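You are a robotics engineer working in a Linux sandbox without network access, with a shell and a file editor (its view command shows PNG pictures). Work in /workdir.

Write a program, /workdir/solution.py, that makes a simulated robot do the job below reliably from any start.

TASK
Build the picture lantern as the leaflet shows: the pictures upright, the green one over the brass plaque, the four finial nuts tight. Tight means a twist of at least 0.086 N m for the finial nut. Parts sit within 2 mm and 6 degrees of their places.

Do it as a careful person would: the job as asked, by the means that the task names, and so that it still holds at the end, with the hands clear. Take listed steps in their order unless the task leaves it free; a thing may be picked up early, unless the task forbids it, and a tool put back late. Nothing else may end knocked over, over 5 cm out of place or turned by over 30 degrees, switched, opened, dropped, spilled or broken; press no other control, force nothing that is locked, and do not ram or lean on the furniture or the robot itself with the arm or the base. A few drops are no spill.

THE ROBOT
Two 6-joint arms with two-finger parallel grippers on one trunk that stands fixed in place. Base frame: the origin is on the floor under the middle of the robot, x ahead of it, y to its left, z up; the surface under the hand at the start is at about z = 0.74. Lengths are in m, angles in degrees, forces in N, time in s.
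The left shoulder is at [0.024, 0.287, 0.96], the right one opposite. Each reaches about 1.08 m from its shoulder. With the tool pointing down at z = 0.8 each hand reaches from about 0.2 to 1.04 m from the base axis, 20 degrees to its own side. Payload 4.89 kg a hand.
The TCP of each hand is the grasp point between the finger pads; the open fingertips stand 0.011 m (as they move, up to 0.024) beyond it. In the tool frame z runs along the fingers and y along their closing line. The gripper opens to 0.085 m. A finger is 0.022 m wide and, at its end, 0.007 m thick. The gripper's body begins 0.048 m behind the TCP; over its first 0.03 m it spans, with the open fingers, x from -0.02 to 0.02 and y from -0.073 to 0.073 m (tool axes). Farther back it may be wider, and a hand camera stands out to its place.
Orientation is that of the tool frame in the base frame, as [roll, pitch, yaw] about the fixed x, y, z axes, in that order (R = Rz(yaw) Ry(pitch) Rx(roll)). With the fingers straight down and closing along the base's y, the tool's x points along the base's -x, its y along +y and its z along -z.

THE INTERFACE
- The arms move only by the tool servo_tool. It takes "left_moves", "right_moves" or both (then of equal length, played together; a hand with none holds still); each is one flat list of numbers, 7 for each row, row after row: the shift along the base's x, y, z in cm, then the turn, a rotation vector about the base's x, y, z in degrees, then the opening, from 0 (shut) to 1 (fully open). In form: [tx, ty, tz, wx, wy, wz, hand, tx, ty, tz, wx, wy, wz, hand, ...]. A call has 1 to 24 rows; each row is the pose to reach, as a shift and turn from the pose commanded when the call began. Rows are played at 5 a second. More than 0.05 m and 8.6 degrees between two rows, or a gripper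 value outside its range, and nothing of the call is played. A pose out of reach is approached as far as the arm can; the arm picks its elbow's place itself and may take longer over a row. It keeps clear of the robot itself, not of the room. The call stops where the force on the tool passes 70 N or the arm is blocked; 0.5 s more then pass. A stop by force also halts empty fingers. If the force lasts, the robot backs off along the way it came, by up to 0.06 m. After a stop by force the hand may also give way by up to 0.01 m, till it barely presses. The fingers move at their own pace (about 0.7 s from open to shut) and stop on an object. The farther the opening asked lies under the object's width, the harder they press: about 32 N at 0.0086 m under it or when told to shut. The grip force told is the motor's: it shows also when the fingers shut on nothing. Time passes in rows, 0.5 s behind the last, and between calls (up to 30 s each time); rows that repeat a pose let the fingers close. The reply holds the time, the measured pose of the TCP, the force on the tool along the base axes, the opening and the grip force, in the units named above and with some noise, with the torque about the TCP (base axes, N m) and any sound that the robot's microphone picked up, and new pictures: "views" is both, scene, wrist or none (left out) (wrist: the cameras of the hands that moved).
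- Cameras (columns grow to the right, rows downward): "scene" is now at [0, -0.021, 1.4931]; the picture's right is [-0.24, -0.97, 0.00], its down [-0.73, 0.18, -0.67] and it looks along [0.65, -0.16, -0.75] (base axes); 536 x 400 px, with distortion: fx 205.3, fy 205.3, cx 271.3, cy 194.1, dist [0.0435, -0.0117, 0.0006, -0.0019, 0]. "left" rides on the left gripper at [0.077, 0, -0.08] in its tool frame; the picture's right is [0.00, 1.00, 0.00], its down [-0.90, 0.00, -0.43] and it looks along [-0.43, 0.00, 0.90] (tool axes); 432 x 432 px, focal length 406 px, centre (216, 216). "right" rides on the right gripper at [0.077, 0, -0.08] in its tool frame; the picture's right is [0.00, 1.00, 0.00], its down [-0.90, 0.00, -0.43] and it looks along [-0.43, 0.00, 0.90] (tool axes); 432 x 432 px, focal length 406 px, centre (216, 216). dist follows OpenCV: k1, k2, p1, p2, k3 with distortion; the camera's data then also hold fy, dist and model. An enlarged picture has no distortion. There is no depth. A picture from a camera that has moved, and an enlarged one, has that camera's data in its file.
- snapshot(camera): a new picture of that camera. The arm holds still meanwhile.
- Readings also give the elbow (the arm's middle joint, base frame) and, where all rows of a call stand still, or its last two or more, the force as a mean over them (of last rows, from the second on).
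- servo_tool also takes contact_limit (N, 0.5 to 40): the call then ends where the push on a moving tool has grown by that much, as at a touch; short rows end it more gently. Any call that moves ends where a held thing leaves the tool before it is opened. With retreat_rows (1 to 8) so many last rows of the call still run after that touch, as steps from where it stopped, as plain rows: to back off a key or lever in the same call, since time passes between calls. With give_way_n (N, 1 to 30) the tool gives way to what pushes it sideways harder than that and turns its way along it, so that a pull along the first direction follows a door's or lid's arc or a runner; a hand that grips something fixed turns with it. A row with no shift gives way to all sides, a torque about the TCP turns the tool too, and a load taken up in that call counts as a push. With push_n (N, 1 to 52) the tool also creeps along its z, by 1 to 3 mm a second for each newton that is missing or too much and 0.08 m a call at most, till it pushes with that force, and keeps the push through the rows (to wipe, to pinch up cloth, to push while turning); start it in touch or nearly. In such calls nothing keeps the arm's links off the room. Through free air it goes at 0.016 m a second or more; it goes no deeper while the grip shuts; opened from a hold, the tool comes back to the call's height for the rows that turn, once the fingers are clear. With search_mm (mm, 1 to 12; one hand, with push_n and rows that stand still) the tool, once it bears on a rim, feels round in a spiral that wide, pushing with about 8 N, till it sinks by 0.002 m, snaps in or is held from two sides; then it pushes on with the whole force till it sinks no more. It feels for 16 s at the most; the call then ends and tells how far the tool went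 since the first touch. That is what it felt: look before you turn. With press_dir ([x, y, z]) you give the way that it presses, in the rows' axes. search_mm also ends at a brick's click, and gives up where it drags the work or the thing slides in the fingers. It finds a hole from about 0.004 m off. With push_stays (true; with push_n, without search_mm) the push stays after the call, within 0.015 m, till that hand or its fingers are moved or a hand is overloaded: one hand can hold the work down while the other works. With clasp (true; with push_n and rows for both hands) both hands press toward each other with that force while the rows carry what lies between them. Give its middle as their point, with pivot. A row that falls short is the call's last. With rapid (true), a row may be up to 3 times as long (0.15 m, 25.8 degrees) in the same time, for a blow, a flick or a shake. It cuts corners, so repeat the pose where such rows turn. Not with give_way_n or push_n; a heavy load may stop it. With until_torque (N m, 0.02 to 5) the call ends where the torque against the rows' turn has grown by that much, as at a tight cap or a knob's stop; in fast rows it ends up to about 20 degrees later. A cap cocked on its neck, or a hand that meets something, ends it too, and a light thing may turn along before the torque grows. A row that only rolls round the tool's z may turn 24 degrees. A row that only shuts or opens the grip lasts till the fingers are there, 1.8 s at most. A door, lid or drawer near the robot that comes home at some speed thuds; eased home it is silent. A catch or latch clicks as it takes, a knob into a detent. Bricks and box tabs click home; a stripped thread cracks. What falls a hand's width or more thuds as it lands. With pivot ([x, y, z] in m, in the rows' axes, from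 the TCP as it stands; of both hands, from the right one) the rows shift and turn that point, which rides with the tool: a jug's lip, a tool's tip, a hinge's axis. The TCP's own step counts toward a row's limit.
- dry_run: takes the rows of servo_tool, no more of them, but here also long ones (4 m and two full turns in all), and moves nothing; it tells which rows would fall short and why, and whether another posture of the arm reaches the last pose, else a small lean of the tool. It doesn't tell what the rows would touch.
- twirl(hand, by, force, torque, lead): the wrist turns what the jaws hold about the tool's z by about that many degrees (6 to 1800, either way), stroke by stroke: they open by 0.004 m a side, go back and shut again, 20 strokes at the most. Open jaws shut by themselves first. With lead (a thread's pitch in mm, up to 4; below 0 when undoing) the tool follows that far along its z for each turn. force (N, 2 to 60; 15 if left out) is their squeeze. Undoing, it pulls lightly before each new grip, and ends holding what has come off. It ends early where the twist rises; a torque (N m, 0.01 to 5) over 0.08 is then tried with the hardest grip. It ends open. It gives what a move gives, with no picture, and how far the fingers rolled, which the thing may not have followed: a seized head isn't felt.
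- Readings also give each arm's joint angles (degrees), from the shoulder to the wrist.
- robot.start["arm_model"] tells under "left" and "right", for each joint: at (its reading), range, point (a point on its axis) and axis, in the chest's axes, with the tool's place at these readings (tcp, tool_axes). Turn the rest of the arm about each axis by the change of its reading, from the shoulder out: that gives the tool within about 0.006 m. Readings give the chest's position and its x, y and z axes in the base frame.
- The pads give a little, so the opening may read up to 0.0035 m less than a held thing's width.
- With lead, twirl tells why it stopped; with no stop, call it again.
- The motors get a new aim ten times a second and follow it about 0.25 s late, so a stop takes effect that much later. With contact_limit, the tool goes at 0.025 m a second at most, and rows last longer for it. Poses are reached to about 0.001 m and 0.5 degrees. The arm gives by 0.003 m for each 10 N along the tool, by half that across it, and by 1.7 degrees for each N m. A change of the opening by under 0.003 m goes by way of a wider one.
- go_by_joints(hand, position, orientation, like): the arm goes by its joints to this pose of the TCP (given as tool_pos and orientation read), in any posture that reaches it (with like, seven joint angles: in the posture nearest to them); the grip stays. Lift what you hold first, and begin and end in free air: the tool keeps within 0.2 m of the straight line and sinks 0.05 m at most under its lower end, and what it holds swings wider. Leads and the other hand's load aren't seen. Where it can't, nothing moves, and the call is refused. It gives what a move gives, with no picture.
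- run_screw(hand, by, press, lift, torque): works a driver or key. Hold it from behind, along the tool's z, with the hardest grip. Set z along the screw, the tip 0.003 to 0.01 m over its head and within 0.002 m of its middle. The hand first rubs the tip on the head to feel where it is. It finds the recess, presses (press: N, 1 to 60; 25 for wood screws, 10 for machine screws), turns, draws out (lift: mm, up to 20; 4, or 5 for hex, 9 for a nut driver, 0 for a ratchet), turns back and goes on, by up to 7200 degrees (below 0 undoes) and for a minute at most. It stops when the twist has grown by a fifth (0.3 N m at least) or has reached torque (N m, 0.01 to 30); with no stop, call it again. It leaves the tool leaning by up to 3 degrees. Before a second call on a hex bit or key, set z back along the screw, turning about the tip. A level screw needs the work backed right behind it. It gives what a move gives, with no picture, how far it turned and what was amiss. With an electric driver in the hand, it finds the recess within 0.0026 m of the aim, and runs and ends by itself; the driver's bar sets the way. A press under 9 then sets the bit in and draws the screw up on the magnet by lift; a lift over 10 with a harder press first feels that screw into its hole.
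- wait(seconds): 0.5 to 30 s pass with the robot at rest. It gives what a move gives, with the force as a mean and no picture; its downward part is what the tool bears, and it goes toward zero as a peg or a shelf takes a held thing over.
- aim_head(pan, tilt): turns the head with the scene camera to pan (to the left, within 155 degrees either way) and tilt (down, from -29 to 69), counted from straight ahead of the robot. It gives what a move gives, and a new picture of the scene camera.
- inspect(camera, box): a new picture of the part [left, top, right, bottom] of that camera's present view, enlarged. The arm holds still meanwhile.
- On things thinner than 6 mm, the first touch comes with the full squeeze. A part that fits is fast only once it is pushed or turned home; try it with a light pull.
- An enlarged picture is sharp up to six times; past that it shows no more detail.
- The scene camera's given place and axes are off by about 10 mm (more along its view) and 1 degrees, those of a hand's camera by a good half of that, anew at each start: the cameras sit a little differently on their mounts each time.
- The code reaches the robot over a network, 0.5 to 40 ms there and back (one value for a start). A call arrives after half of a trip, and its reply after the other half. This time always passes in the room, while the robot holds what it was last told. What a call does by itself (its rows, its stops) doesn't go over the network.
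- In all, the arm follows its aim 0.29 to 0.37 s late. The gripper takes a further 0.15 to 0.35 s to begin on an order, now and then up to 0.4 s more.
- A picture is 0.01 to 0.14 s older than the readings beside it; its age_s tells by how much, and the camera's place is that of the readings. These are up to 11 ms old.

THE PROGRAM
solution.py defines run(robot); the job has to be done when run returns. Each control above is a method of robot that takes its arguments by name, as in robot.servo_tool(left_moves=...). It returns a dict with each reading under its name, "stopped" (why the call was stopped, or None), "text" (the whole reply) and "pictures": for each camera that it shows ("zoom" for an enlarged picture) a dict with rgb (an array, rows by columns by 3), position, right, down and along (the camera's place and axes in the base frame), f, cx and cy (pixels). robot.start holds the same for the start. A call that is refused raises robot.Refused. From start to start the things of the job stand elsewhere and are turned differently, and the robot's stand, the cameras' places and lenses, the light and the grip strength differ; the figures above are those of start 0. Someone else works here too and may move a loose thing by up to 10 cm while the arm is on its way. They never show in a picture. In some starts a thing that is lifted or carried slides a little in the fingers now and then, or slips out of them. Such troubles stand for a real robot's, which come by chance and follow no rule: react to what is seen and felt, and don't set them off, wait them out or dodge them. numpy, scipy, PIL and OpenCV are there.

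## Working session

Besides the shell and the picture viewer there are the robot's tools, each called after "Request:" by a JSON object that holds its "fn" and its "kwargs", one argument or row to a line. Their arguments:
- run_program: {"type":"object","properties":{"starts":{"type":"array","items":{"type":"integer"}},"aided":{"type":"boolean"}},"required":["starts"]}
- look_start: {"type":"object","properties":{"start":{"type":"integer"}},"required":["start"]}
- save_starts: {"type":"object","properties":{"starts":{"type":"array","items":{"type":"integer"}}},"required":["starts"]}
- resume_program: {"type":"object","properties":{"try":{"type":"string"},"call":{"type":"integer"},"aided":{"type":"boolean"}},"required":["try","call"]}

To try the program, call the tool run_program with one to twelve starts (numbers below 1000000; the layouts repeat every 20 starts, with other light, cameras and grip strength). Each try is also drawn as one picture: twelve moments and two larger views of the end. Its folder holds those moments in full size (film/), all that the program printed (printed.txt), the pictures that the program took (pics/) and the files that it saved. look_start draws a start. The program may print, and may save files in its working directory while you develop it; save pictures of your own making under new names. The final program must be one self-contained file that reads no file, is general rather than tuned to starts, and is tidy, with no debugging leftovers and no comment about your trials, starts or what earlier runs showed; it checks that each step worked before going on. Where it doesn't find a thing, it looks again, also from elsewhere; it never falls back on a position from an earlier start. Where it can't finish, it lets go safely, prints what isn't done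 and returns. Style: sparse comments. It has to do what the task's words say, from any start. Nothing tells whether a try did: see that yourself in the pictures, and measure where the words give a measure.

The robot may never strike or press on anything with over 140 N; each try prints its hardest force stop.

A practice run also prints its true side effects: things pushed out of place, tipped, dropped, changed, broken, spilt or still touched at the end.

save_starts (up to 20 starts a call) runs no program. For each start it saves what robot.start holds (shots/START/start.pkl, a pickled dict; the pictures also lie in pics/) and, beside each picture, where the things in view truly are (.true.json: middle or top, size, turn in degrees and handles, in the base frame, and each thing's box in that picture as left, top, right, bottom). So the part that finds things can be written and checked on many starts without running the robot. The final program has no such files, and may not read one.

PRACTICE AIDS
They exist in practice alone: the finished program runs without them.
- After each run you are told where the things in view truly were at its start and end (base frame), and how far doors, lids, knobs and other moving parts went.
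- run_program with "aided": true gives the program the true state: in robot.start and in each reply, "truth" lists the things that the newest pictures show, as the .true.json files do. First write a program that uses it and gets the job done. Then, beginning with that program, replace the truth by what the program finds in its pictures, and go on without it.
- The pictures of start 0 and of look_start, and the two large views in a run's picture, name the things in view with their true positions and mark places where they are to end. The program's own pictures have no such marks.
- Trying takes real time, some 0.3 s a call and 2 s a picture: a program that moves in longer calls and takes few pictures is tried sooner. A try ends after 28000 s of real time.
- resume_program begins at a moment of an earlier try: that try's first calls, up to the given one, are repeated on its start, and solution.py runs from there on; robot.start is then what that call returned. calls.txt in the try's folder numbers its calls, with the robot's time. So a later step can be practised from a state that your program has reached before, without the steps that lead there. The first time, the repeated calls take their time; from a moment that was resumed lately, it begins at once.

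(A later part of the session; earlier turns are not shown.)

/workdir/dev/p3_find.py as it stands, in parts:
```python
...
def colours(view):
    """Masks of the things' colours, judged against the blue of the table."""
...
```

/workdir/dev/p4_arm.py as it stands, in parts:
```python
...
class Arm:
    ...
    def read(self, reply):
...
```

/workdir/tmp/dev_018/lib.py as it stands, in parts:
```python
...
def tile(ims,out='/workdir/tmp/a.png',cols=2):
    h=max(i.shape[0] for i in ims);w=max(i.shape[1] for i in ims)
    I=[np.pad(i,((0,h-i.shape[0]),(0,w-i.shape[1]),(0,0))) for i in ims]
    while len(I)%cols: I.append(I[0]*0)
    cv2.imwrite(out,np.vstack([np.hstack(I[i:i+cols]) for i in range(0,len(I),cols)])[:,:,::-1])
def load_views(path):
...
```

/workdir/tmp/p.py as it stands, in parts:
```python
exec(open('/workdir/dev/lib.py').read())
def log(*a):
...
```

```bash
cd /workdir; for s in 114 118 121; do echo "=== $s"; tail -4 runs/020_start$s/log.txt | cut -c1-250; tail -3 runs/020_start$s/printed.txt; tail -3 runs/020_start$s/calls.txt; done; for s in 110 111 112 113 115 116 117 119 124; do echo "=== $s"; grep -n '!!\|RELAY\|make way\|^plaque\|^mount' runs/020_start$s/log.txt | cut -c1-210; done
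```

```text
=== 114
STOCK 16 base [737.59  42.7  739.77] mm [  0.     0.   129.65] deg leaflet 0.78 [0.999 0.11 ]; roof 0.83 [ 0.535 -0.127]; rack 0.51 [0.64  0.271]; blue panel 0.59 [0.636 0.298]; green panel 0.43 [0.645 0.243]; board 0.67 [ 0.752 -0.145]; post 0.71 [ 
plaque [0.3   0.024 0.018 0.367] [  0. 117. 156.  78.]
   face left 120.0 10 + 0 -10 0
!! travel left None [-411.91 -525.8   -19.39] mm [  17.65   10.26 -118.13] deg to [ 404.99  480.   1138.26] mm [180. -20. 180.] deg call 54
54 146.3 s servo_tool
55 151.3 s servo_tool
56 153.1 s servo_tool
=== 118
calib right -45 0.86 690
calib right -85 0.88 705
calib right -40 0.83 567
calib right 40 0.85 580
45 92.1 s inspect
46 95.9 s servo_tool
47 112.8 s inspect
=== 121
calib right 95 0.85 652
calib right 50 0.91 669
mount right [ 9.1  -2.73  4.2 ] mm [ 0.4  -0.15  0.48] deg base [500.57  26.17 739.69] mm [ 0.04  0.04 18.26] deg 0.84
find lantern [0.8, 0.17, 0.23, 0.26, 0.8]
48 89.1 s servo_tool
49 89.1 s inspect
50 92.8 s servo_tool
=== 110
10:mount left [  2.9   -3.18 -13.62] mm [0.55 0.12 0.17] deg base [696.4   -6.92 739.69] mm [-0.03 -0.05 15.16] deg 0.85
18:mount right [  0.64  -2.02 -13.48] mm [ 0.16 -0.11  0.  ] deg base [696.37  -6.93 739.66] mm [-0.03 -0.05 15.14] deg 0.84
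21:plaque [0.018 0.3   0.018 0.587] [156.   0. 156. 234.]
44:!! travel left stopped in row 10 (left hand): the held thing left the tool; the commanded pose is now the measured one [-10.49   2.64  -0.22] mm [-0.   -0.2   1.28] deg to [696.67  -6.51 932.8 ] mm [ 180.   
45:!! LOST tube call 81
=== 111
9:mount left [-1.32  2.7   8.74] mm [-0.5  -0.23  0.57] deg base [616.6    3.39 739.93] mm [ -0.05  -0.14 -48.78] deg 0.83
17:mount right [  2.22  -3.36 -11.14] mm [-0.09  0.02  0.42] deg base [616.57   3.53 740.43] mm [ -0.03  -0.13 -48.82] deg 0.85
20:plaque [0.018 0.061 0.3   0.938] [156.  39.   0. 156.]
41:!! LOST tube call 81
186:!! not seated 0.08169181378203261
224:!! not seated 0.00804558643305231
231:!! not seated 0.008037159935969651
=== 112
10:mount left [ 1.1  -3.09  0.41] mm [ 0.26  0.54 -0.03] deg base [734.03  41.43 740.1 ] mm [ -0.02   0.05 -80.47] deg 0.85
19:mount right [-0.83 -7.   -1.09] mm [-0.02  0.05  0.02] deg base [734.06  41.47 739.71] mm [ -0.04   0.08 -80.49] deg 0.86
22:plaque [0.688 0.018 0.3   0.018] [234. 156.   0. 156.]
262:!! LOST nut call 377
=== 113
9:mount left [ 1.1   1.05 -2.75] mm [-0.14  0.22  0.05] deg base [712.93  60.46 740.56] mm [-0.04  0.09 64.6 ] deg 0.84
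18:mount right [ 2.57 -4.63 -4.81] mm [-0.42 -0.14  0.33] deg base [712.93  60.36 740.35] mm [-0.06  0.09 64.53] deg 0.86
21:plaque [0.3   0.024 0.018 0.018] [  0. 117. 156. 156.]
23:plaque [0.831 0.024 0.018 0.018] [ 39. 117. 156. 156.]
83:   make way left
87:!! sits badly
=== 115
9:mount left [ 7.06  3.84 -0.93] mm [-0.01 -0.06  0.48] deg base [699.6  158.84 740.14] mm [  0.05   0.06 -87.82] deg 0.86
20:mount right [-7.    1.97 -3.16] mm [-0.41 -0.1  -0.3 ] deg base [699.67 158.82 739.34] mm [ -0.01   0.04 -87.84] deg 0.87
23:plaque [0.857 0.018 0.3   0.024] [234. 156.   0. 117.]
56:   make way right
73:!! travel right None [  5.52 -15.92 -18.24] mm [ -2.59  -1.74 -10.7 ] deg to [ 795.04 -157.69  900.76] mm [180.    14.11 114.29] deg call 118
=== 116
9:mount left [6.36 3.39 6.14] mm [-0.16  0.29  0.26] deg base [603.11 117.95 740.1 ] mm [   0.04   -0.01 -112.38] deg 0.85
18:mount right [-3.25  3.41  8.6 ] mm [-0.38 -0.07  0.56] deg base [603.26 117.9  740.08] mm [   0.05   -0.   -112.39] deg 0.82
21:plaque [0.686 0.018 0.3   0.024] [195. 156.   0. 117.]
39:!! LOST tube call 74
=== 117
9:mount left [ 3.78 -3.3   1.64] mm [-0.35 -1.11 -0.33] deg base [650.29  27.   739.64] mm [-0.01  0.03 58.34] deg 0.85
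17:mount right [-6.36 -2.25  3.92] mm [-0.28 -0.37  0.25] deg base [650.37  26.95 739.39] mm [ 0.    0.   58.46] deg 0.85
20:plaque [0.3   0.034 0.712 0.024] [  0.  78. 156. 117.]
26:!! LOST light call 57
114:   make way right
=== 119
9:mount left [0.64 3.58 4.67] mm [-0.71  0.02  0.24] deg base [458.03  41.9  739.69] mm [ -0.06   0.03 -16.11] deg 0.83
17:mount right [1.39 2.8  1.45] mm [-0.54 -0.61 -1.18] deg base [458.16  41.87 740.04] mm [ -0.04   0.03 -16.19] deg 0.88
20:plaque [0.018 0.3   0.198 0.012] [156.   0. 156. 234.]
21:plaque [0.061 0.198 0.012 0.015] [ 39. 156. 234. 195.]
22:plaque [0.351 0.012 0.015 0.061] [195. 234. 195.  39.]
23:plaque [0.454 0.012 0.015 0.061] [234. 234. 195.  39.]
83:!! not seated 0.0033744120893962615
127:!! LOST blue panel call 214
=== 124
9:mount left [ 3.69  2.99 -5.24] mm [0.51 0.78 0.23] deg base [731.81 134.44 740.11] mm [  0.01  -0.09 -33.43] deg 0.84
21:mount right [-7.22  0.19 -0.84] mm [ 0.54 -0.17  0.37] deg base [731.84 134.34 739.9 ] mm [ -0.    -0.07 -33.34] deg 0.84
24:plaque [0.599 0.3   0.061 0.018] [156.   0.  39. 156.]
227:!! LOST nut call 336
```

```bash
cd /workdir && free -m; cat /sys/fs/cgroup/memory.max /sys/fs/cgroup/memory.peak /sys/fs/cgroup/memory.events 2>/dev/null; dmesg 2>/dev/null | tail -5; /usr/bin/time -v python3 tmp/p.py 100 2>&1 | grep -i "maximum res\|Elapsed\|User"; df -h /workdir | tail -1; du -sh runs
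```

```text
               total        used        free      shared  buff/cache   available
Mem:            3987         414        3559          13         273        3573
Swap:              0           0           0
/dev/vda        252G  2.8G   79G   4% /
1.4G	runs
```

```bash
cd /workdir && echo == 110; sed -n '36,56p' runs/020_start110/log.txt | cut -c1-330; grep -v "base by" runs/020_start110/log.txt | tail -32 | cut -c1-200
```

```text
== 110
   placed [0.03 0.36 0.08] mm [ 0.32  0.03 -0.66] deg 0.64 207
== saved built1 at call 71 time 159.5
PLAN tube  left cost 0.16 headings -2 15 lean 0 call 71 159.5
   spot tube [ 0.03  0.05 -0.26] mm [ 0.  0. -0.] deg 0.76 458 share 0.77
   settle [0.37] miss [-0.371 -0.046 -0.222] angle 0.16
   spot tube [ 0.19 -0.01  0.1 ] mm [ 0.  0. -0.] deg 0.55 512 share 0.83
   gripped 0.0459 [-0.03 -0.02  0.02] [-0.47  0.06 -0.12] mm [-0.    0.1  -0.12] deg
   [81] servo_tool: heard: thud | stopped in row 10 (left hand): the held thing left the tool; the commanded pose is now the measured one
!! travel left stopped in row 10 (left hand): the held thing left the tool; the commanded pose is now the measured one [-10.49   2.64  -0.22] mm [-0.   -0.2   1.28] deg to [696.67  -6.51 932.8 ] mm [ 180.     -0.1  -164.72] deg call 81
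!! LOST tube call 81
TRUTH base [0.695, -0.007, 0.799] y-75 t0; light [0.696, -0.007, 0.774] y-11 t0; tube [0.805, 0.076, 0.77] y-121 t0; post [0.819, -0.134, 0.792] y-71 t0; post [0.834, -0.176, 0.792] y-71 t0; post [0.849, -0.218, 0.792] y-71 t0; post [0.864, -0.261, 0.792] y-71 t0; green panel [0.715, 0.245, 0.786] y-10 t2; yellow panel [0.734, 0
find lantern [0.12, 0.77, 0.11, 0.25, 0.77]
STOCK 17 base [696.51  -6.84 739.68] mm [  0.     0.   -74.89] deg leaflet 0.68 [1.072 0.117]; roof 0.76 [ 0.555 -0.19 ]; rack 0.55 [0.719 0.272]; yellow panel 0.71 [0.734 0.348]; blue panel 0.59 [0.725 0.297]; green panel 0.75 [0.716 0.247]; orange panel 0.69 [0.706 0.194]; board 0.64 [ 0.841 -0.197]; post 0.61 [ 0.819 -0.133];
PLAN tube  left cost 0.17 headings 4 15 lean 0 call 104 262.7
   spot tube [-0.63  0.03 -0.19] mm [-0. -0. -0.] deg 0.78 459 share 0.8
   settle [0.72, 0.41] miss [-0.293 -0.286 -0.31 ] angle 0.14
   spot tube [ 0.39 -0.08 -0.3 ] mm [-0. -0. -0.] deg 0.58 508 share 0.83
   gripped 0.0456 [-0.09  0.1   0.02] [-0.3   0.07 -0.21] mm [-0.1  -0.1  -0.02] deg
   base by left [-0.   -0.31 -0.19] mm [ 0.02 -0.02  0.03] deg 0.74 484 fine [-0.   -0.01 -0.05] mm [ 0. -0. -0.] deg 0.81 376
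   base by right [ 0.04  0.29 -0.08] mm [ 0.02 -0.04 -0.  ] deg 0.86 590 fine [-0.01  0.01 -0.02] mm [ 0. -0.  0.] deg 0.89 528
   held change [ 0.2  -0.12 -0.08] mm [-0.15 -0.09 -0.84] deg 0.68 403
   gripped 0.0181 [ 0.12 -0.08 -0.04] [-0.22  0.37 -0.23] mm [-0.1   0.1  -0.07] deg
   held change [ 0.28 -0.22  0.2 ] mm [-1.38 -0.33  0.08] deg 0.77 58
   settle [0.51, 0.31] miss [ 0.101 -0.29  -0.302] angle 0.28
   [352] servo_tool: stopped in row 5 (left hand): touch
   touch [-0.98 -0.15  5.11] mm [-0.26  0.08  0.  ] deg [ 0.7 -0.7  0.4]
   [353] twirl: fingers rolled: 1090.0 | strokes: 7
   twirl [ 40.97  40.05 139.12] mm [-179.8     0.9    80.15] deg [ 0.    0.21 -0.17] [ 0.03 -0.02 -0.01] 875.1
   [354] twirl: fingers rolled: 900.0 | strokes: 6
   twirl [ 41.52  40.52 137.82] mm [-179.8     0.6    80.25] deg [-0.11 -0.09 -0.12] [ 0.   -0.01 -0.01] 939.5
   [355] twirl: fingers rolled: 126.0 | strokes: 3 | stopped: the twist at the wrist rose to the torque asked for
   twirl [ 41.32  40.58 137.42] mm [-179.4    -0.4   141.75] deg [ 0.04  0.05 -0.12] [ 0.01  0.   -0.01] 965.3
   placed [-0.27  0.03 -0.11] mm [ 0.22  0.26 -0.07] deg 0.83 59
== saved built12 at call 360 time 972.0
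PLAN nut  left cost 2.55 headings -5 15 lean 0 call 360 972.0
   spot nut [0.45 0.64 0.18] mm [ 0. -0.  0.] deg 0.61 150 share 0.8
   settle [0.05] miss [-0.013  0.047 -0.178] angle 0.3
   spot nut [-0.01  0.31  0.3 ] mm [ 0. -0.  0.] deg 0.51 214 share 0.77
   gripped 0.0179 [-0.22 -0.12  0.31] [-0.01  0.05  0.32] mm [0.2 0.1 0.2] deg
   held change [-0.32 -0.58 -0.3 ] mm [-3.    0.8  -0.02] deg 0.81 50
   settle [0.63, 0.24] miss [-0.227  0.075 -0.144] angle 0.34
   [376] servo_tool: stopped in row 5 (left hand): touch
   touch [ 0.08 -0.23  4.99] mm [-0.19  0.26  0.03] deg [0.4 0.9 0.4]
   [377] twirl: fingers rolled: 1080.0 | strokes: 7
   twirl [-40.08  42.69 139.32] mm [-179.5     3.1    89.95] deg [ 0.04 -0.16 -0.16] [-0.02  0.01 -0.01] 1074.5
   [378] twirl: fingers rolled: 900.0 | strokes: 6
   twirl [-40.22  44.9  138.12] mm [-178.7     3.2    90.05] deg [-0.07 -0.12  0.05] [ 0.01 -0.03 -0.01] 1138.3
   [379] twirl: fingers rolled: 191.0 | strokes: 4 | stopped: the twist at the wrist rose to the torque asked for
   twirl [-41.1   44.71 137.62] mm [-179.9    -3.5  -104.95] deg [-0.11  0.11 -0.06] [0.   0.01 0.04] 1172.6
   placed [-0.38  2.71 -1.25] mm [-0.13 -0.03  0.07] deg 0.82 28
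Stopped: a nut does not screw down.
TRUTH base [0.696, -0.003, 0.799] y-81 t0; post [0.664, -0.049, 0.8] y-81 t0; post [0.651, 0.03, 0.8] y9 t0; post [0.744, -0.036, 0.8] y9 t0; green panel [0.658, -0.01, 0.801] y-81 t0; yellow panel [0
Not done: nut, nut, nut
```

```bash
cd /workdir && sh() { echo "== $1"; sed -n "$2p" runs/020_start$1/log.txt | cut -c1-${3:-200}; }; grep "base by" runs/020_start110/log.txt | tail -2;  sh 111 37,42 260; sh 111 178,196; sh 111 216,240; sh 112 257,263; sh 113 74,88;  sh 117 22,27 250; sh 124 222,228
```

```text
   base by left [-4.66  2.   -0.21] mm [-0.05  0.04 -4.67] deg 0.48 885 fine [-0.15 -0.48 -0.13] mm [ 0.01 -0.   -0.59] deg 0.63 149
   base by right [-4.53  1.58  0.04] mm [-0.01  0.04 -2.34] deg 0.52 1173 fine [ 0.08 -0.08 -0.09] mm [-0.    0.   -0.17] deg 0.2 140
== 111
PLAN tube  right cost 0.43 headings -4 41 lean 0 call 75 240.3
   spot tube [-1.65  0.46 -0.37] mm [ 0. -0.  0.] deg 0.82 454 share 0.7
   settle [0.32] miss [-0.132  0.293 -0.099] angle 0.22
   spot tube [-0.92  1.72  0.03] mm [-0. -0.  0.] deg 0.05 498 share 0.02
!! LOST tube call 81
TRUTH base [0.616, 0.004, 0.799] y-139 t0; light [0.617, 0.004, 0.774] y-66 t0; tube [0.709, -0.195, 0.77] y49 t0; post [0.605, -0.253, 0.792] y-80 t0; post [0.613, -0.297, 0.792] y-80 t0; post [0.621, -0.342, 0.792] y-80 t0; post [0.629, -0.386, 0.792] y-80 t
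== 111
   gripped 0.0036 [-0.02  0.05  0.01] [ 0.34 -0.19  0.09] mm [ 0.08 -0.02  0.19] deg
   base by left [ 0.61 -0.28  0.8 ] mm [ 0.14  0.17 -0.05] deg 0.64 961 fine [-0.4  -0.12 -0.16] mm [ 0.01 -0.01 -0.08] deg 0.86 100
   base by right [ 0.35 -0.06 -0.34] mm [-0.16  0.08  0.07] deg 0.76 1156 fine [-0.19 -0.08  0.06] mm [ 0.   -0.   -0.14] deg 0.88 155
   held change [-0.84 -0.63  1.62] mm [-0.15  0.99  0.12] deg 0.8 213
   settle [0.58, 0.61, 0.31, 0.31, 0.1] miss [-0.025 -0.101  0.379] angle 0.18
   [340] servo_tool: stopped in row 11 (left hand): touch
   touch [ 0.68  0.63 81.79] mm [ 0.22 -0.2   0.06] deg [ 0.  -0.1  0.5]
   wiggled [ 0.58  0.83 81.69] mm [ 0.12 -0.2   0.05] deg [-0.4  0.9  3.3]
!! not seated 0.08169181378203261
   base by left [ 0.32 -0.21  0.88] mm [ 0.11  0.18 -0.03] deg 0.66 936 fine [-0.36 -0.12 -0.17] mm [ 0.01 -0.    0.03] deg 0.83 103
   base by right [ 0.51  0.52 -0.07] mm [-0.16  0.09  0.01] deg 0.77 1155 fine [-0.24 -0.21  0.05] mm [ 0.   -0.    0.01] deg 0.87 155
   held change [ 0.51 -0.04 -0.23] mm [-0.01 -0.37  0.04] deg 0.78 213
   settle [0.49, 0.27] miss [ 0.262  0.08  -0.686] angle 0.1
   [350] servo_tool: stopped in row 13 (left hand): touch
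   touch [ 0.03 -0.19  0.56] mm [0.04 0.13 0.09] deg [ 0.3 -0.1  1.1]
   face left 40.70209441955822 15 + -15 0 0
   base by left [0.04 0.51 0.7 ] mm [-0.02  0.3  -0.04] deg 0.61 1435 fine [-0.33 -0.31 -0.08] mm [ 0.01 -0.01  0.07] deg 0.65 212
   base by right [1.33 1.36 0.5 ] mm [-0.12  0.11 -0.15] deg 0.72 1715 fine [-0.6  -0.51  0.02] mm [-0.   -0.01  0.15] deg 0.71 235
   placed [ 0.    0.45 -0.08] mm [-0.17 -0.17 -0.52] deg 0.99 78
== 111
   spot nut [0.29 0.42 0.05] mm [ 0. -0.  0.] deg 0.61 215 share 0.77
   gripped 0.0176 [-0.05  0.03  0.26] [ 0.04 -0.1   0.03] mm [ 0.    0.2  -0.26] deg
   base by right [-0.97 -0.18 -0.15] mm [-0.11 -0.08 -0.05] deg 0.65 812 fine [-0.03 -0.36 -0.02] mm [0.03 0.01 0.24] deg 0.72 149
   base by left [-0.72 -1.07  0.81] mm [-0.08  0.04 -0.15] deg 0.64 774 fine [-0.27 -0.01 -0.09] mm [ 0.   -0.   -0.04] deg 0.55 112
   held change [ 0.47 -0.02 -0.39] mm [-0.28 -0.25 -0.04] deg 0.73 52
   settle [0.53, 0.3] miss [-0.213  0.207 -0.458] angle 0.19
   [392] servo_tool: stopped in row 10 (right hand): touch
   touch [ 0.16 -0.04  8.05] mm [ 0.14 -0.15 -0.  ] deg [-1.1 -0.4 -0.1]
!! not seated 0.00804558643305231
   base by right [-0.06  0.33 -0.13] mm [-0.12 -0.03 -0.28] deg 0.68 782 fine [ 0.02 -0.4  -0.01] mm [0.03 0.01 0.21] deg 0.79 148
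   base by left [ 0.11 -0.52  0.9 ] mm [-0.09  0.04 -0.27] deg 0.64 779 fine [-0.27 -0.   -0.09] mm [ 0.   -0.   -0.08] deg 0.55 112
   held change [-0.06  0.14  0.2 ] mm [-0.04  0.11  0.02] deg 0.73 51
   settle [0.16] miss [ 0.027 -0.154  0.443] angle 0.08
   [399] servo_tool: stopped in row 11 (right hand): touch
   touch [ 0.29 -0.39  8.04] mm [ 0.15 -0.03 -0.  ] deg [-0.6 -0.5  1.4]
!! not seated 0.008037159935969651
   base by right [ 0.16  0.53 -0.19] mm [-0.15 -0.03 -0.21] deg 0.67 783 fine [-0.02 -0.4   0.  ] mm [0.03 0.01 0.24] deg 0.72 149
   base by left [ 0.14 -0.48  0.88] mm [-0.09  0.03 -0.22] deg 0.63 778 fine [-0.27 -0.01 -0.09] mm [ 0.   -0.   -0.11] deg 0.54 112
   held change [ 0.02 -0.05 -0.02] mm [-0.25 -0.13 -0.  ] deg 0.77 54
   settle [0.09] miss [-0.046  0.076  0.464] angle 0.26
   [407] servo_tool: stopped in row 4 (right hand): touch
   touch [0.35 0.27 5.29] mm [-0.11 -0.13 -0.1 ] deg [ 0.2 -0.3  0.8]
   [408] twirl: fingers rolled: 1070.0 | strokes: 7
   twirl [ 41.4   40.36 139.52] mm [-179.2    0.5 -169.5] deg [ 0.07  0.17 -0.05] [ 0.03  0.   -0.02] 990.0
   [409] twirl: fingers rolled: 900.0 | strokes: 6
== 112
== saved built14 at call 371 time 1322.0
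PLAN nut  left cost 2.66 headings -37 10 lean 0 call 371 1322.0
   spot nut [-0.09  0.01  0.08] mm [ 0.  0. -0.] deg 0.65 164 share 0.76
   settle [0.12] miss [ 0.107  0.056 -0.335] angle 0.45
   spot nut [ 0. -0.  0.] mm [-0.  0. -0.] deg 0.0 212 share 0.0
!! LOST nut call 377
TRUTH base [0.734, 0.042, 0.799] y-80 t0; light [0.734, 0.042, 0.774] y4 t0; post [0.781, 0.009, 0.8] y-80 t0; post [0.767, 0.089, 0.8] y-170 t0; post [0.702, -0.004, 0.8] y-81 t0; post [0.688, 0.074,
== 113
   spot post [-0.32  0.43 -0.01] mm [ 0.   -0.16 -0.12] deg 0.85 638 share 0.72
   gripped 0.0181 [0.02 0.03 0.1 ] [ 0.09  0.23 -0.24] mm [ 0.13 -0.01  0.2 ] deg
   base by right [ 0.14  0.25 -0.16] mm [-0.05  0.03 -0.01] deg 0.87 616 fine [0.03 0.01 0.  ] mm [0.   0.01 0.  ] deg 0.88 436
   base by left [0.28 0.12 0.12] mm [-0.04  0.01  0.14] deg 0.83 782 fine [-0.01  0.    0.01] mm [-0.   -0.   -0.02] deg 0.85 378
   held change [-0.03  0.31  0.03] mm [ 0.14 -0.34 -0.58] deg 0.72 675
   settle [0.22] miss [-0.15  -0.157  0.367] angle 0.22
   [142] servo_tool: stopped in row 14 (right hand): touch
   touch [ 0.48  0.11 -0.15] mm [ 0.01 -0.28 -0.12] deg [ 0.3 -0.8 -0.9]
   wiggled [ 0.56  0.11 -0.15] mm [ 0.01 -0.18 -0.12] deg [-0.8 -1.5  2.6]
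   make way left
   base by right [-0.22 -0.45 -0.27] mm [-0.09 -0.02 -0.04] deg 0.84 935 fine [0.05 0.07 0.12] mm [ 0.    0.01 -0.02] deg 0.88 440
   base by left [0. 0. 0.] mm [0. 0. 0.] deg 0.0 0 fine [0. 0. 0.] mm [0. 0. 0.] deg 0.0 0
   placed [-0.28  0.99  1.65] mm [-0.22 -0.09  0.12] deg 0.87 277
!! sits badly
== 117
PLAN light  left cost 0.34 headings 5 -32 lean 0 call 50 163.9
   spot light [-0.48 -0.19  0.01] mm [-0. -0.  0.] deg 0.75 438 share 0.74
   settle [0.39] miss [ 0.158  0.362 -0.223] angle 0.11
   spot light [1.26 1.64 0.01] mm [-0.  0.  0.] deg 0.01 452 share 0.0
!! LOST light call 57
TRUTH base [0.65, 0.027, 0.799] y-121 t0; light [0.544, 0.244, 0.758] y-77 t0; tube [0.809, -0.012, 0.77] y-16 t0; post [0.735, -0.175, 0.792] y-70 t0; post [0.75, -0.217, 0.792] y-70 t0; post [0.765, -0.26, 0.792] y-70 t0; post [0.781, -0.302, 0.792
== 124
== saved built12 at call 330 time 913.0
PLAN nut  left cost 2.73 headings -3 -34 lean 0 call 330 913.0
   spot nut [-0.64  0.38  0.09] mm [ 0.  0. -0.] deg 0.67 149 share 0.76
   settle [0.2] miss [ 0.181  0.081 -0.104] angle 0.19
   spot nut [ 0. -0.  0.] mm [0. 0. 0.] deg 0.0 215 share 0.0
!! LOST nut call 336
TRUTH base [0.733, 0.135, 0.799] y-34 t0; light [0.734, 0.135, 0.774] y-71 t0; post [0.678, 0.124, 0.8] y-33 t0; post [0.745, 0.08, 0.8] y-125 t0; post [0.723, 0.191, 0.8] y56 t0; green panel [0.712, 
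```

```bash
cd /workdir && sh() { echo "== $1"; sed -n "$2p" runs/020_start$1/log.txt | cut -c1-${3:-200}; }; sh 116 19,20 900; sh 116 39,46 900;  sh 119 18,19 900; sh 119 127,136 900; sh 119 76,92; for s in 114 115; do grep STOCK runs/020_start$s/log.txt; done
```

```text
== 116
find lantern [0.81, 0.23, 0.23, 0.13, 0.8]
STOCK 17 base [603.33 117.92 740.09] mm [   0.      0.   -112.44] deg leaflet 0.76 [0.922 0.143]; roof 0.77 [ 0.474 -0.172]; rack 0.70 [0.609 0.38 ]; yellow panel 0.77 [0.617 0.46 ]; blue panel 0.61 [0.611 0.405]; green panel 0.72 [0.608 0.355]; orange panel 0.67 [0.603 0.302]; board 0.75 [ 0.661 -0.138]; post 0.66 [ 0.659 -0.206]; post 0.69 [ 0.66  -0.161]; post 0.72 [ 0.662 -0.116]; post 0.68 [ 0.663 -0.071]; light 0.48 [ 0.383 -0.006]; nut 0.69 [0.578 0.519]; nut 0.68 [0.71 0.33]; nut 0.62 [0.51  0.324]; nut 0.61 [0.614 0.225]
== 116
!! LOST tube call 74
TRUTH base [0.602, 0.118, 0.799] y-112 t0; light [0.604, 0.118, 0.774] y-158 t0; tube [0.348, 0.102, 0.77] y-82 t0; post [0.663, -0.07, 0.792] y-92 t0; post [0.661, -0.115, 0.792] y-92 t0; post [0.66, -0.16, 0.792] y-92 t0; post [0.658, -0.205, 0.792] y-92 t0; green panel [0.606, 0.353, 0.786] y-5 t2; yellow panel [0.616, 0.457, 0.786] y-5 t2; orange panel [0.602, 0.301, 0.786] y-5 t2; blue panel [0.611, 0.408, 0.786] y-5 t2; roof [0.474, -0.171, 0.76] y139 t0; nut [0.614, 0.225, 0.752] y-47 t0; nut [0.509, 0.324, 0.752] y109 t0; nut [0.71, 0.33, 0.752] y-165 t0; nut [0.577, 0.519, 0.752] y67 t0
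find lantern [0.74, 0.2, 0.15, 0.13, 0.74]
STOCK 16 base [603.45 118.05 740.09] mm [   0.      0.   -112.45] deg leaflet 0.76 [0.922 0.143]; roof 0.78 [ 0.474 -0.171]; rack 0.70 [0.609 0.38 ]; yellow panel 0.76 [0.617 0.46 ]; blue panel 0.60 [0.611 0.406]; green panel 0.70 [0.607 0.355]; orange panel 0.69 [0.602 0.302]; board 0.74 [ 0.661 -0.138]; post 0.63 [ 0.659 -0.206]; post 0.66 [ 0.66  -0.161]; post 0.69 [ 0.662 -0.116]; post 0.68 [ 0.663 -0.071]; nut 0.70 [0.578 0.519]; nut 0.66 [0.71 0.33]; nut 0.64 [0.51  0.324]; nut 0.61 [0.614 0.225]
find lantern [0.77, 0.15, 0.3, 0.07, 0.77]
STOCK 16 base [603.33 117.83 740.09] mm [   0.      0.   -112.46] deg leaflet 0.61 [0.923 0.142]; roof 0.75 [ 0.474 -0.172]; rack 0.58 [0.609 0.38 ]; orange panel 0.69 [0.602 0.302]; green panel 0.69 [0.607 0.354]; blue panel 0.61 [0.611 0.405]; yellow panel 0.77 [0.616 0.459]; board 0.73 [ 0.661 -0.138]; post 0.70 [ 0.663 -0.071]; post 0.69 [ 0.662 -0.116]; post 0.69 [ 0.66  -0.161]; post 0.64 [ 0.659 -0.206]; nut 0.71 [0.578 0.519]; nut 0.70 [0.71 0.33]; nut 0.67 [0.51  0.324]; nut 0.62 [0.614 0.225]
Stopped: no tube was found.
TRUTH base [0.602, 0.118, 0.799] y-112 t0; light [0.604, 0.118, 0.774] y-158 t0; tube [0.348, 0.102, 0.77] y-82 t0; post [0.663, -0.07, 0.792] y-92 t0; post [0.661, -0.115, 0.792] y-92 t0; post [0.66, -0.16, 0.792] y-92 t0; post [0.658, -0.205, 0.792] y-92 t0; green panel [0.606, 0.353, 0.786] y-5 t2; yellow panel [0.616, 0.457, 0.786] y-5 t2; orange panel [0.602, 0.301, 0.786] y-5 t2; blue panel [0.611, 0.408, 0.786] y-5 t2; roof [0.474, -0.171, 0.76] y139 t0; nut [0.614, 0.225, 0.752] y-47 t0; nut [0.509, 0.324, 0.752] y109 t0; nut [0.71, 0.33, 0.752] y-165 t0; nut [0.577, 0.519, 0.752] y67 t0
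== 119
find lantern [0.83, 0.16, 0.29, 0.22, 0.82]
STOCK 14 base [458.02  41.92 739.86] mm [  0.     0.   -16.18] deg leaflet 0.72 [ 0.876 -0.021]; roof 0.84 [ 0.451 -0.305]; rack 0.80 [ 1.018 -0.549]; board 0.69 [ 0.626 -0.273]; post 0.74 [ 0.612 -0.34 ]; post 0.79 [ 0.621 -0.296]; post 0.75 [ 0.63  -0.252]; post 0.70 [ 0.64  -0.208]; tube 0.80 [ 0.593 -0.038]; light 0.55 [ 0.487 -0.079]; nut 0.65 [0.661 0.003]; nut 0.65 [0.677 0.199]; nut 0.61 [0.76  0.287]; nut 0.58 [0.49 0.3 ]
== 119
!! LOST blue panel call 214
TRUTH base [0.458, 0.042, 0.799] y164 t0; tube [0.458, 0.041, 0.79] y22 t0; post [0.409, 0.015, 0.8] y164 t0; post [0.485, -0.008, 0.8] y164 t0; post [0.507, 0.069, 0.8] y164 t0; post [0.431, 0.091, 0.8] y-106 t0; green panel [0.603, 0.244, 0.786] y9 t2; yellow panel [0.587, 0.347, 0.786] y9 t2; orange panel [0.61, 0.192, 0.786] y9 t2; blue panel [0.595, 0.298, 0.786] y9 t2; roof [0.452, -0.305, 0.76] y-43 t0; nut [0.76, 0.287, 0.752] y50 t0; nut [0.678, 0.199, 0.752] y1 t0; nut [0.49, 0.3, 0.752] y-178 t0; rack [0.599, 0.271, 0.752] y-81 t0
find lantern [0.09, 0.11, 0.11, 0.09, 0.72, 0.72, 0.72, 0.72, 0.28, 0.31, 0.29, 0.3, 0.07, 0.08, 0.09, 0.08, 0.72]
STOCK 8 base [457.76  41.44 739.86] mm [  0.     0.   163.74] deg leaflet 0.73 [ 0.876 -0.021]; roof 0.83 [ 0.452 -0.305]; rack 0.78 [1.018 0.272]; board 0.83 [ 0.626 -0.274]; nut 0.65 [0.661 0.003]; nut 0.64 [0.76  0.287]; nut 0.61 [0.491 0.299]; nut 0.60 [0.677 0.2  ]
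find lantern [0.11, 0.1, 0.09, 0.11, 0.68, 0.68, 0.68, 0.68, 0.08, 0.08, 0.08, 0.08, 0.3, 0.28, 0.29, 0.29, 0.68]
STOCK 8 base [457.69  41.43 739.86] mm [  0.     0.   163.79] deg leaflet 0.48 [ 0.883 -0.018]; roof 0.83 [ 0.451 -0.306]; rack 0.75 [0.166 0.367]; board 0.85 [ 0.626 -0.273]; nut 0.65 [0.661 0.003]; nut 0.64 [0.76  0.287]; nut 0.62 [0.491 0.299]; nut 0.61 [0.677 0.2  ]
Stopped: no blue panel was found.
TRUTH base [0.458, 0.042, 0.799] y164 t0; tube [0.458, 0.041, 0.79] y22 t0; post [0.409, 0.015, 0.8] y164 t0; post [0.485, -0.008, 0.8] y164 t0; post [0.507, 0.069, 0.8] y164 t0; post [0.431, 0.091, 0.8] y-106 t0; green panel [0.603, 0.244, 0.786] y9 t2; yellow panel [0.587, 0.347, 0.786] y9 t2; orange panel [0.61, 0.192, 0.786] y9 t2; blue panel [0.595, 0.298, 0.786] y9 t2; roof [0.452, -0.305, 0.76] y-43 t0; nut [0.76, 0.287, 0.752] y50 t0; nut [0.49, 0.3, 0.752] y-178 t0
Not done: blue panel, orange panel, yellow panel, green panel, roof, nut, nut, nut, nut
== 119
   base by right [-0.19 -0.13 -0.22] mm [-0.16  0.08  0.13] deg 0.81 520 fine [-0.02 -0.11  0.08] mm [ 0.01  0.   -0.04] deg 0.89 313
   base by left [-0.2   0.24 -0.27] mm [-0.   -0.01  0.02] deg 0.76 693 fine [ 0.01 -0.05 -0.02] mm [-0. -0.  0.] deg 0.79 337
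   held change [-0.11 -0.24  1.13] mm [ 0.56  0.07 -0.33] deg 0.81 411
   settle [0.58, 0.64, 0.37, 0.09] miss [-0.06   0.061  0.114] angle 0.24
   [147] servo_tool: stopped in row 10 (right hand): touch
   touch [ 0.13 -0.85  3.38] mm [-0.21 -0.08 -0.17] deg [-1.2  0.   0.8]
   wiggled [ 0.31 -0.38  3.38] mm [-0.21 -0.08 -0.17] deg [-0.2 -0.2  0.7]
!! not seated 0.0033744120893962615
   base by right [ 0.15  0.57 -0.29] mm [-0.1   0.07  0.12] deg 0.8 537 fine [-0.08 -0.05  0.07] mm [ 0.01 -0.    0.01] deg 0.86 327
   base by left [-0.13  1.02 -0.35] mm [0.02 0.01 0.11] deg 0.77 690 fine [-0.03 -0.02 -0.01] mm [-0.    0.    0.01] deg 0.8 335
   held change [ 0.21  0.08 -0.15] mm [-0.03 -0.17 -0.09] deg 0.77 416
   settle [0.44, 0.56, 0.46, 0.46, 0.26] miss [-0.254 -0.055 -0.229] angle 0.22
   [161] servo_tool: stopped in row 13 (right hand): touch
   touch [ 0.14 -0.32  0.66] mm [ 0.17 -0.09  0.11] deg [0.1 0.9 0.1]
   wiggled [ 0.33 -0.26  0.66] mm [ 0.17 -0.09  0.11] deg [1.3 0.7 0.3]
   base by right [ 0.04  0.32 -0.73] mm [ 0.06 -0.07 -0.14] deg 0.74 960 fine [0.11 0.02 0.26] mm [-0.01  0.01  0.07] deg 0.87 424
   base by left [-0.39  0.57 -0.4 ] mm [0.05 0.03 0.03] deg 0.7 1022 fine [ 0.04 -0.07  0.09] mm [0.   0.   0.01] deg 0.82 471
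STOCK 16 base [737.59  42.7  739.77] mm [  0.     0.   129.65] deg leaflet 0.78 [0.999 0.11 ]; roof 0.83 [ 0.535 -0.127]; rack 0.51 [0.64  0.271]; blue panel 0.59 [0.636 0.298]; green panel 0.43 [0.645 0.243]; board 0.67 [ 0.752 -0.145]; post 0.71 [ 0.776 -0.082]; post 0.71 [ 0.761 -0.124]; post 0.67 [ 0.744 -0.167]; post 0.72 [ 0.728 -0.208]; tube 0.80 [0.51  0.116]; light 0.51 [0.473 0.23 ]; nut 0.67 [0.592 0.118]; nut 0.63 [0.72  0.446]; nut 0.61 [0.621 0.056]; nut 0.61 [ 0.536 -0.015]
STOCK 18 base [699.77 159.16 739.74] mm [  0.     0.   -87.83] deg leaflet 0.79 [1.025 0.153]; roof 0.77 [ 0.496 -0.006]; rack 0.56 [0.706 0.346]; orange panel 0.74 [0.711 0.269]; green panel 0.75 [0.708 0.319]; blue panel 0.55 [0.706 0.372]; yellow panel 0.85 [0.703 0.424]; board 0.67 [ 0.768 -0.099]; post 0.78 [ 0.74  -0.038]; post 0.68 [ 0.759 -0.079]; post 0.64 [ 0.778 -0.12 ]; post 0.67 [ 0.797 -0.161]; tube 0.82 [0.811 0.149]; light 0.56 [0.511 0.19 ]; nut 0.77 [0.552 0.472]; nut 0.74 [0.594 0.322]; nut 0.73 [0.775 0.38 ]; nut 0.71 [0.541 0.261]
```

```bash
cd /workdir && cat > tmp/v1.py <<'EOF'
exec(open('/workdir/dev/lib.py').read())
A=[v for v in load_views('runs/020_start116/views.pkl') if v.tag=='survey']
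B=[v for v in load_views('runs/020_start119/views.pkl') if v.tag=='survey']
V=[A[i] for i in (1,5,17,18)]+[B[i] for i in (0,1,2,3)]
ims=[]
for v in V: ims.append(cv2.resize(v.rgb.astype(np.uint8),(360,360)))
for v,c in zip(V,['cream']*4+['any']*4): ims.append(cv2.resize(np.repeat(colours(v)[c][...,None],3,2).astype(np.uint8)*255,(360,360)))
tile(ims[:4]+ims[8:12]+ims[4:8]+ims[12:],cols=4)
EOF
python3 tmp/v1.py
```

```text
(no output)
```

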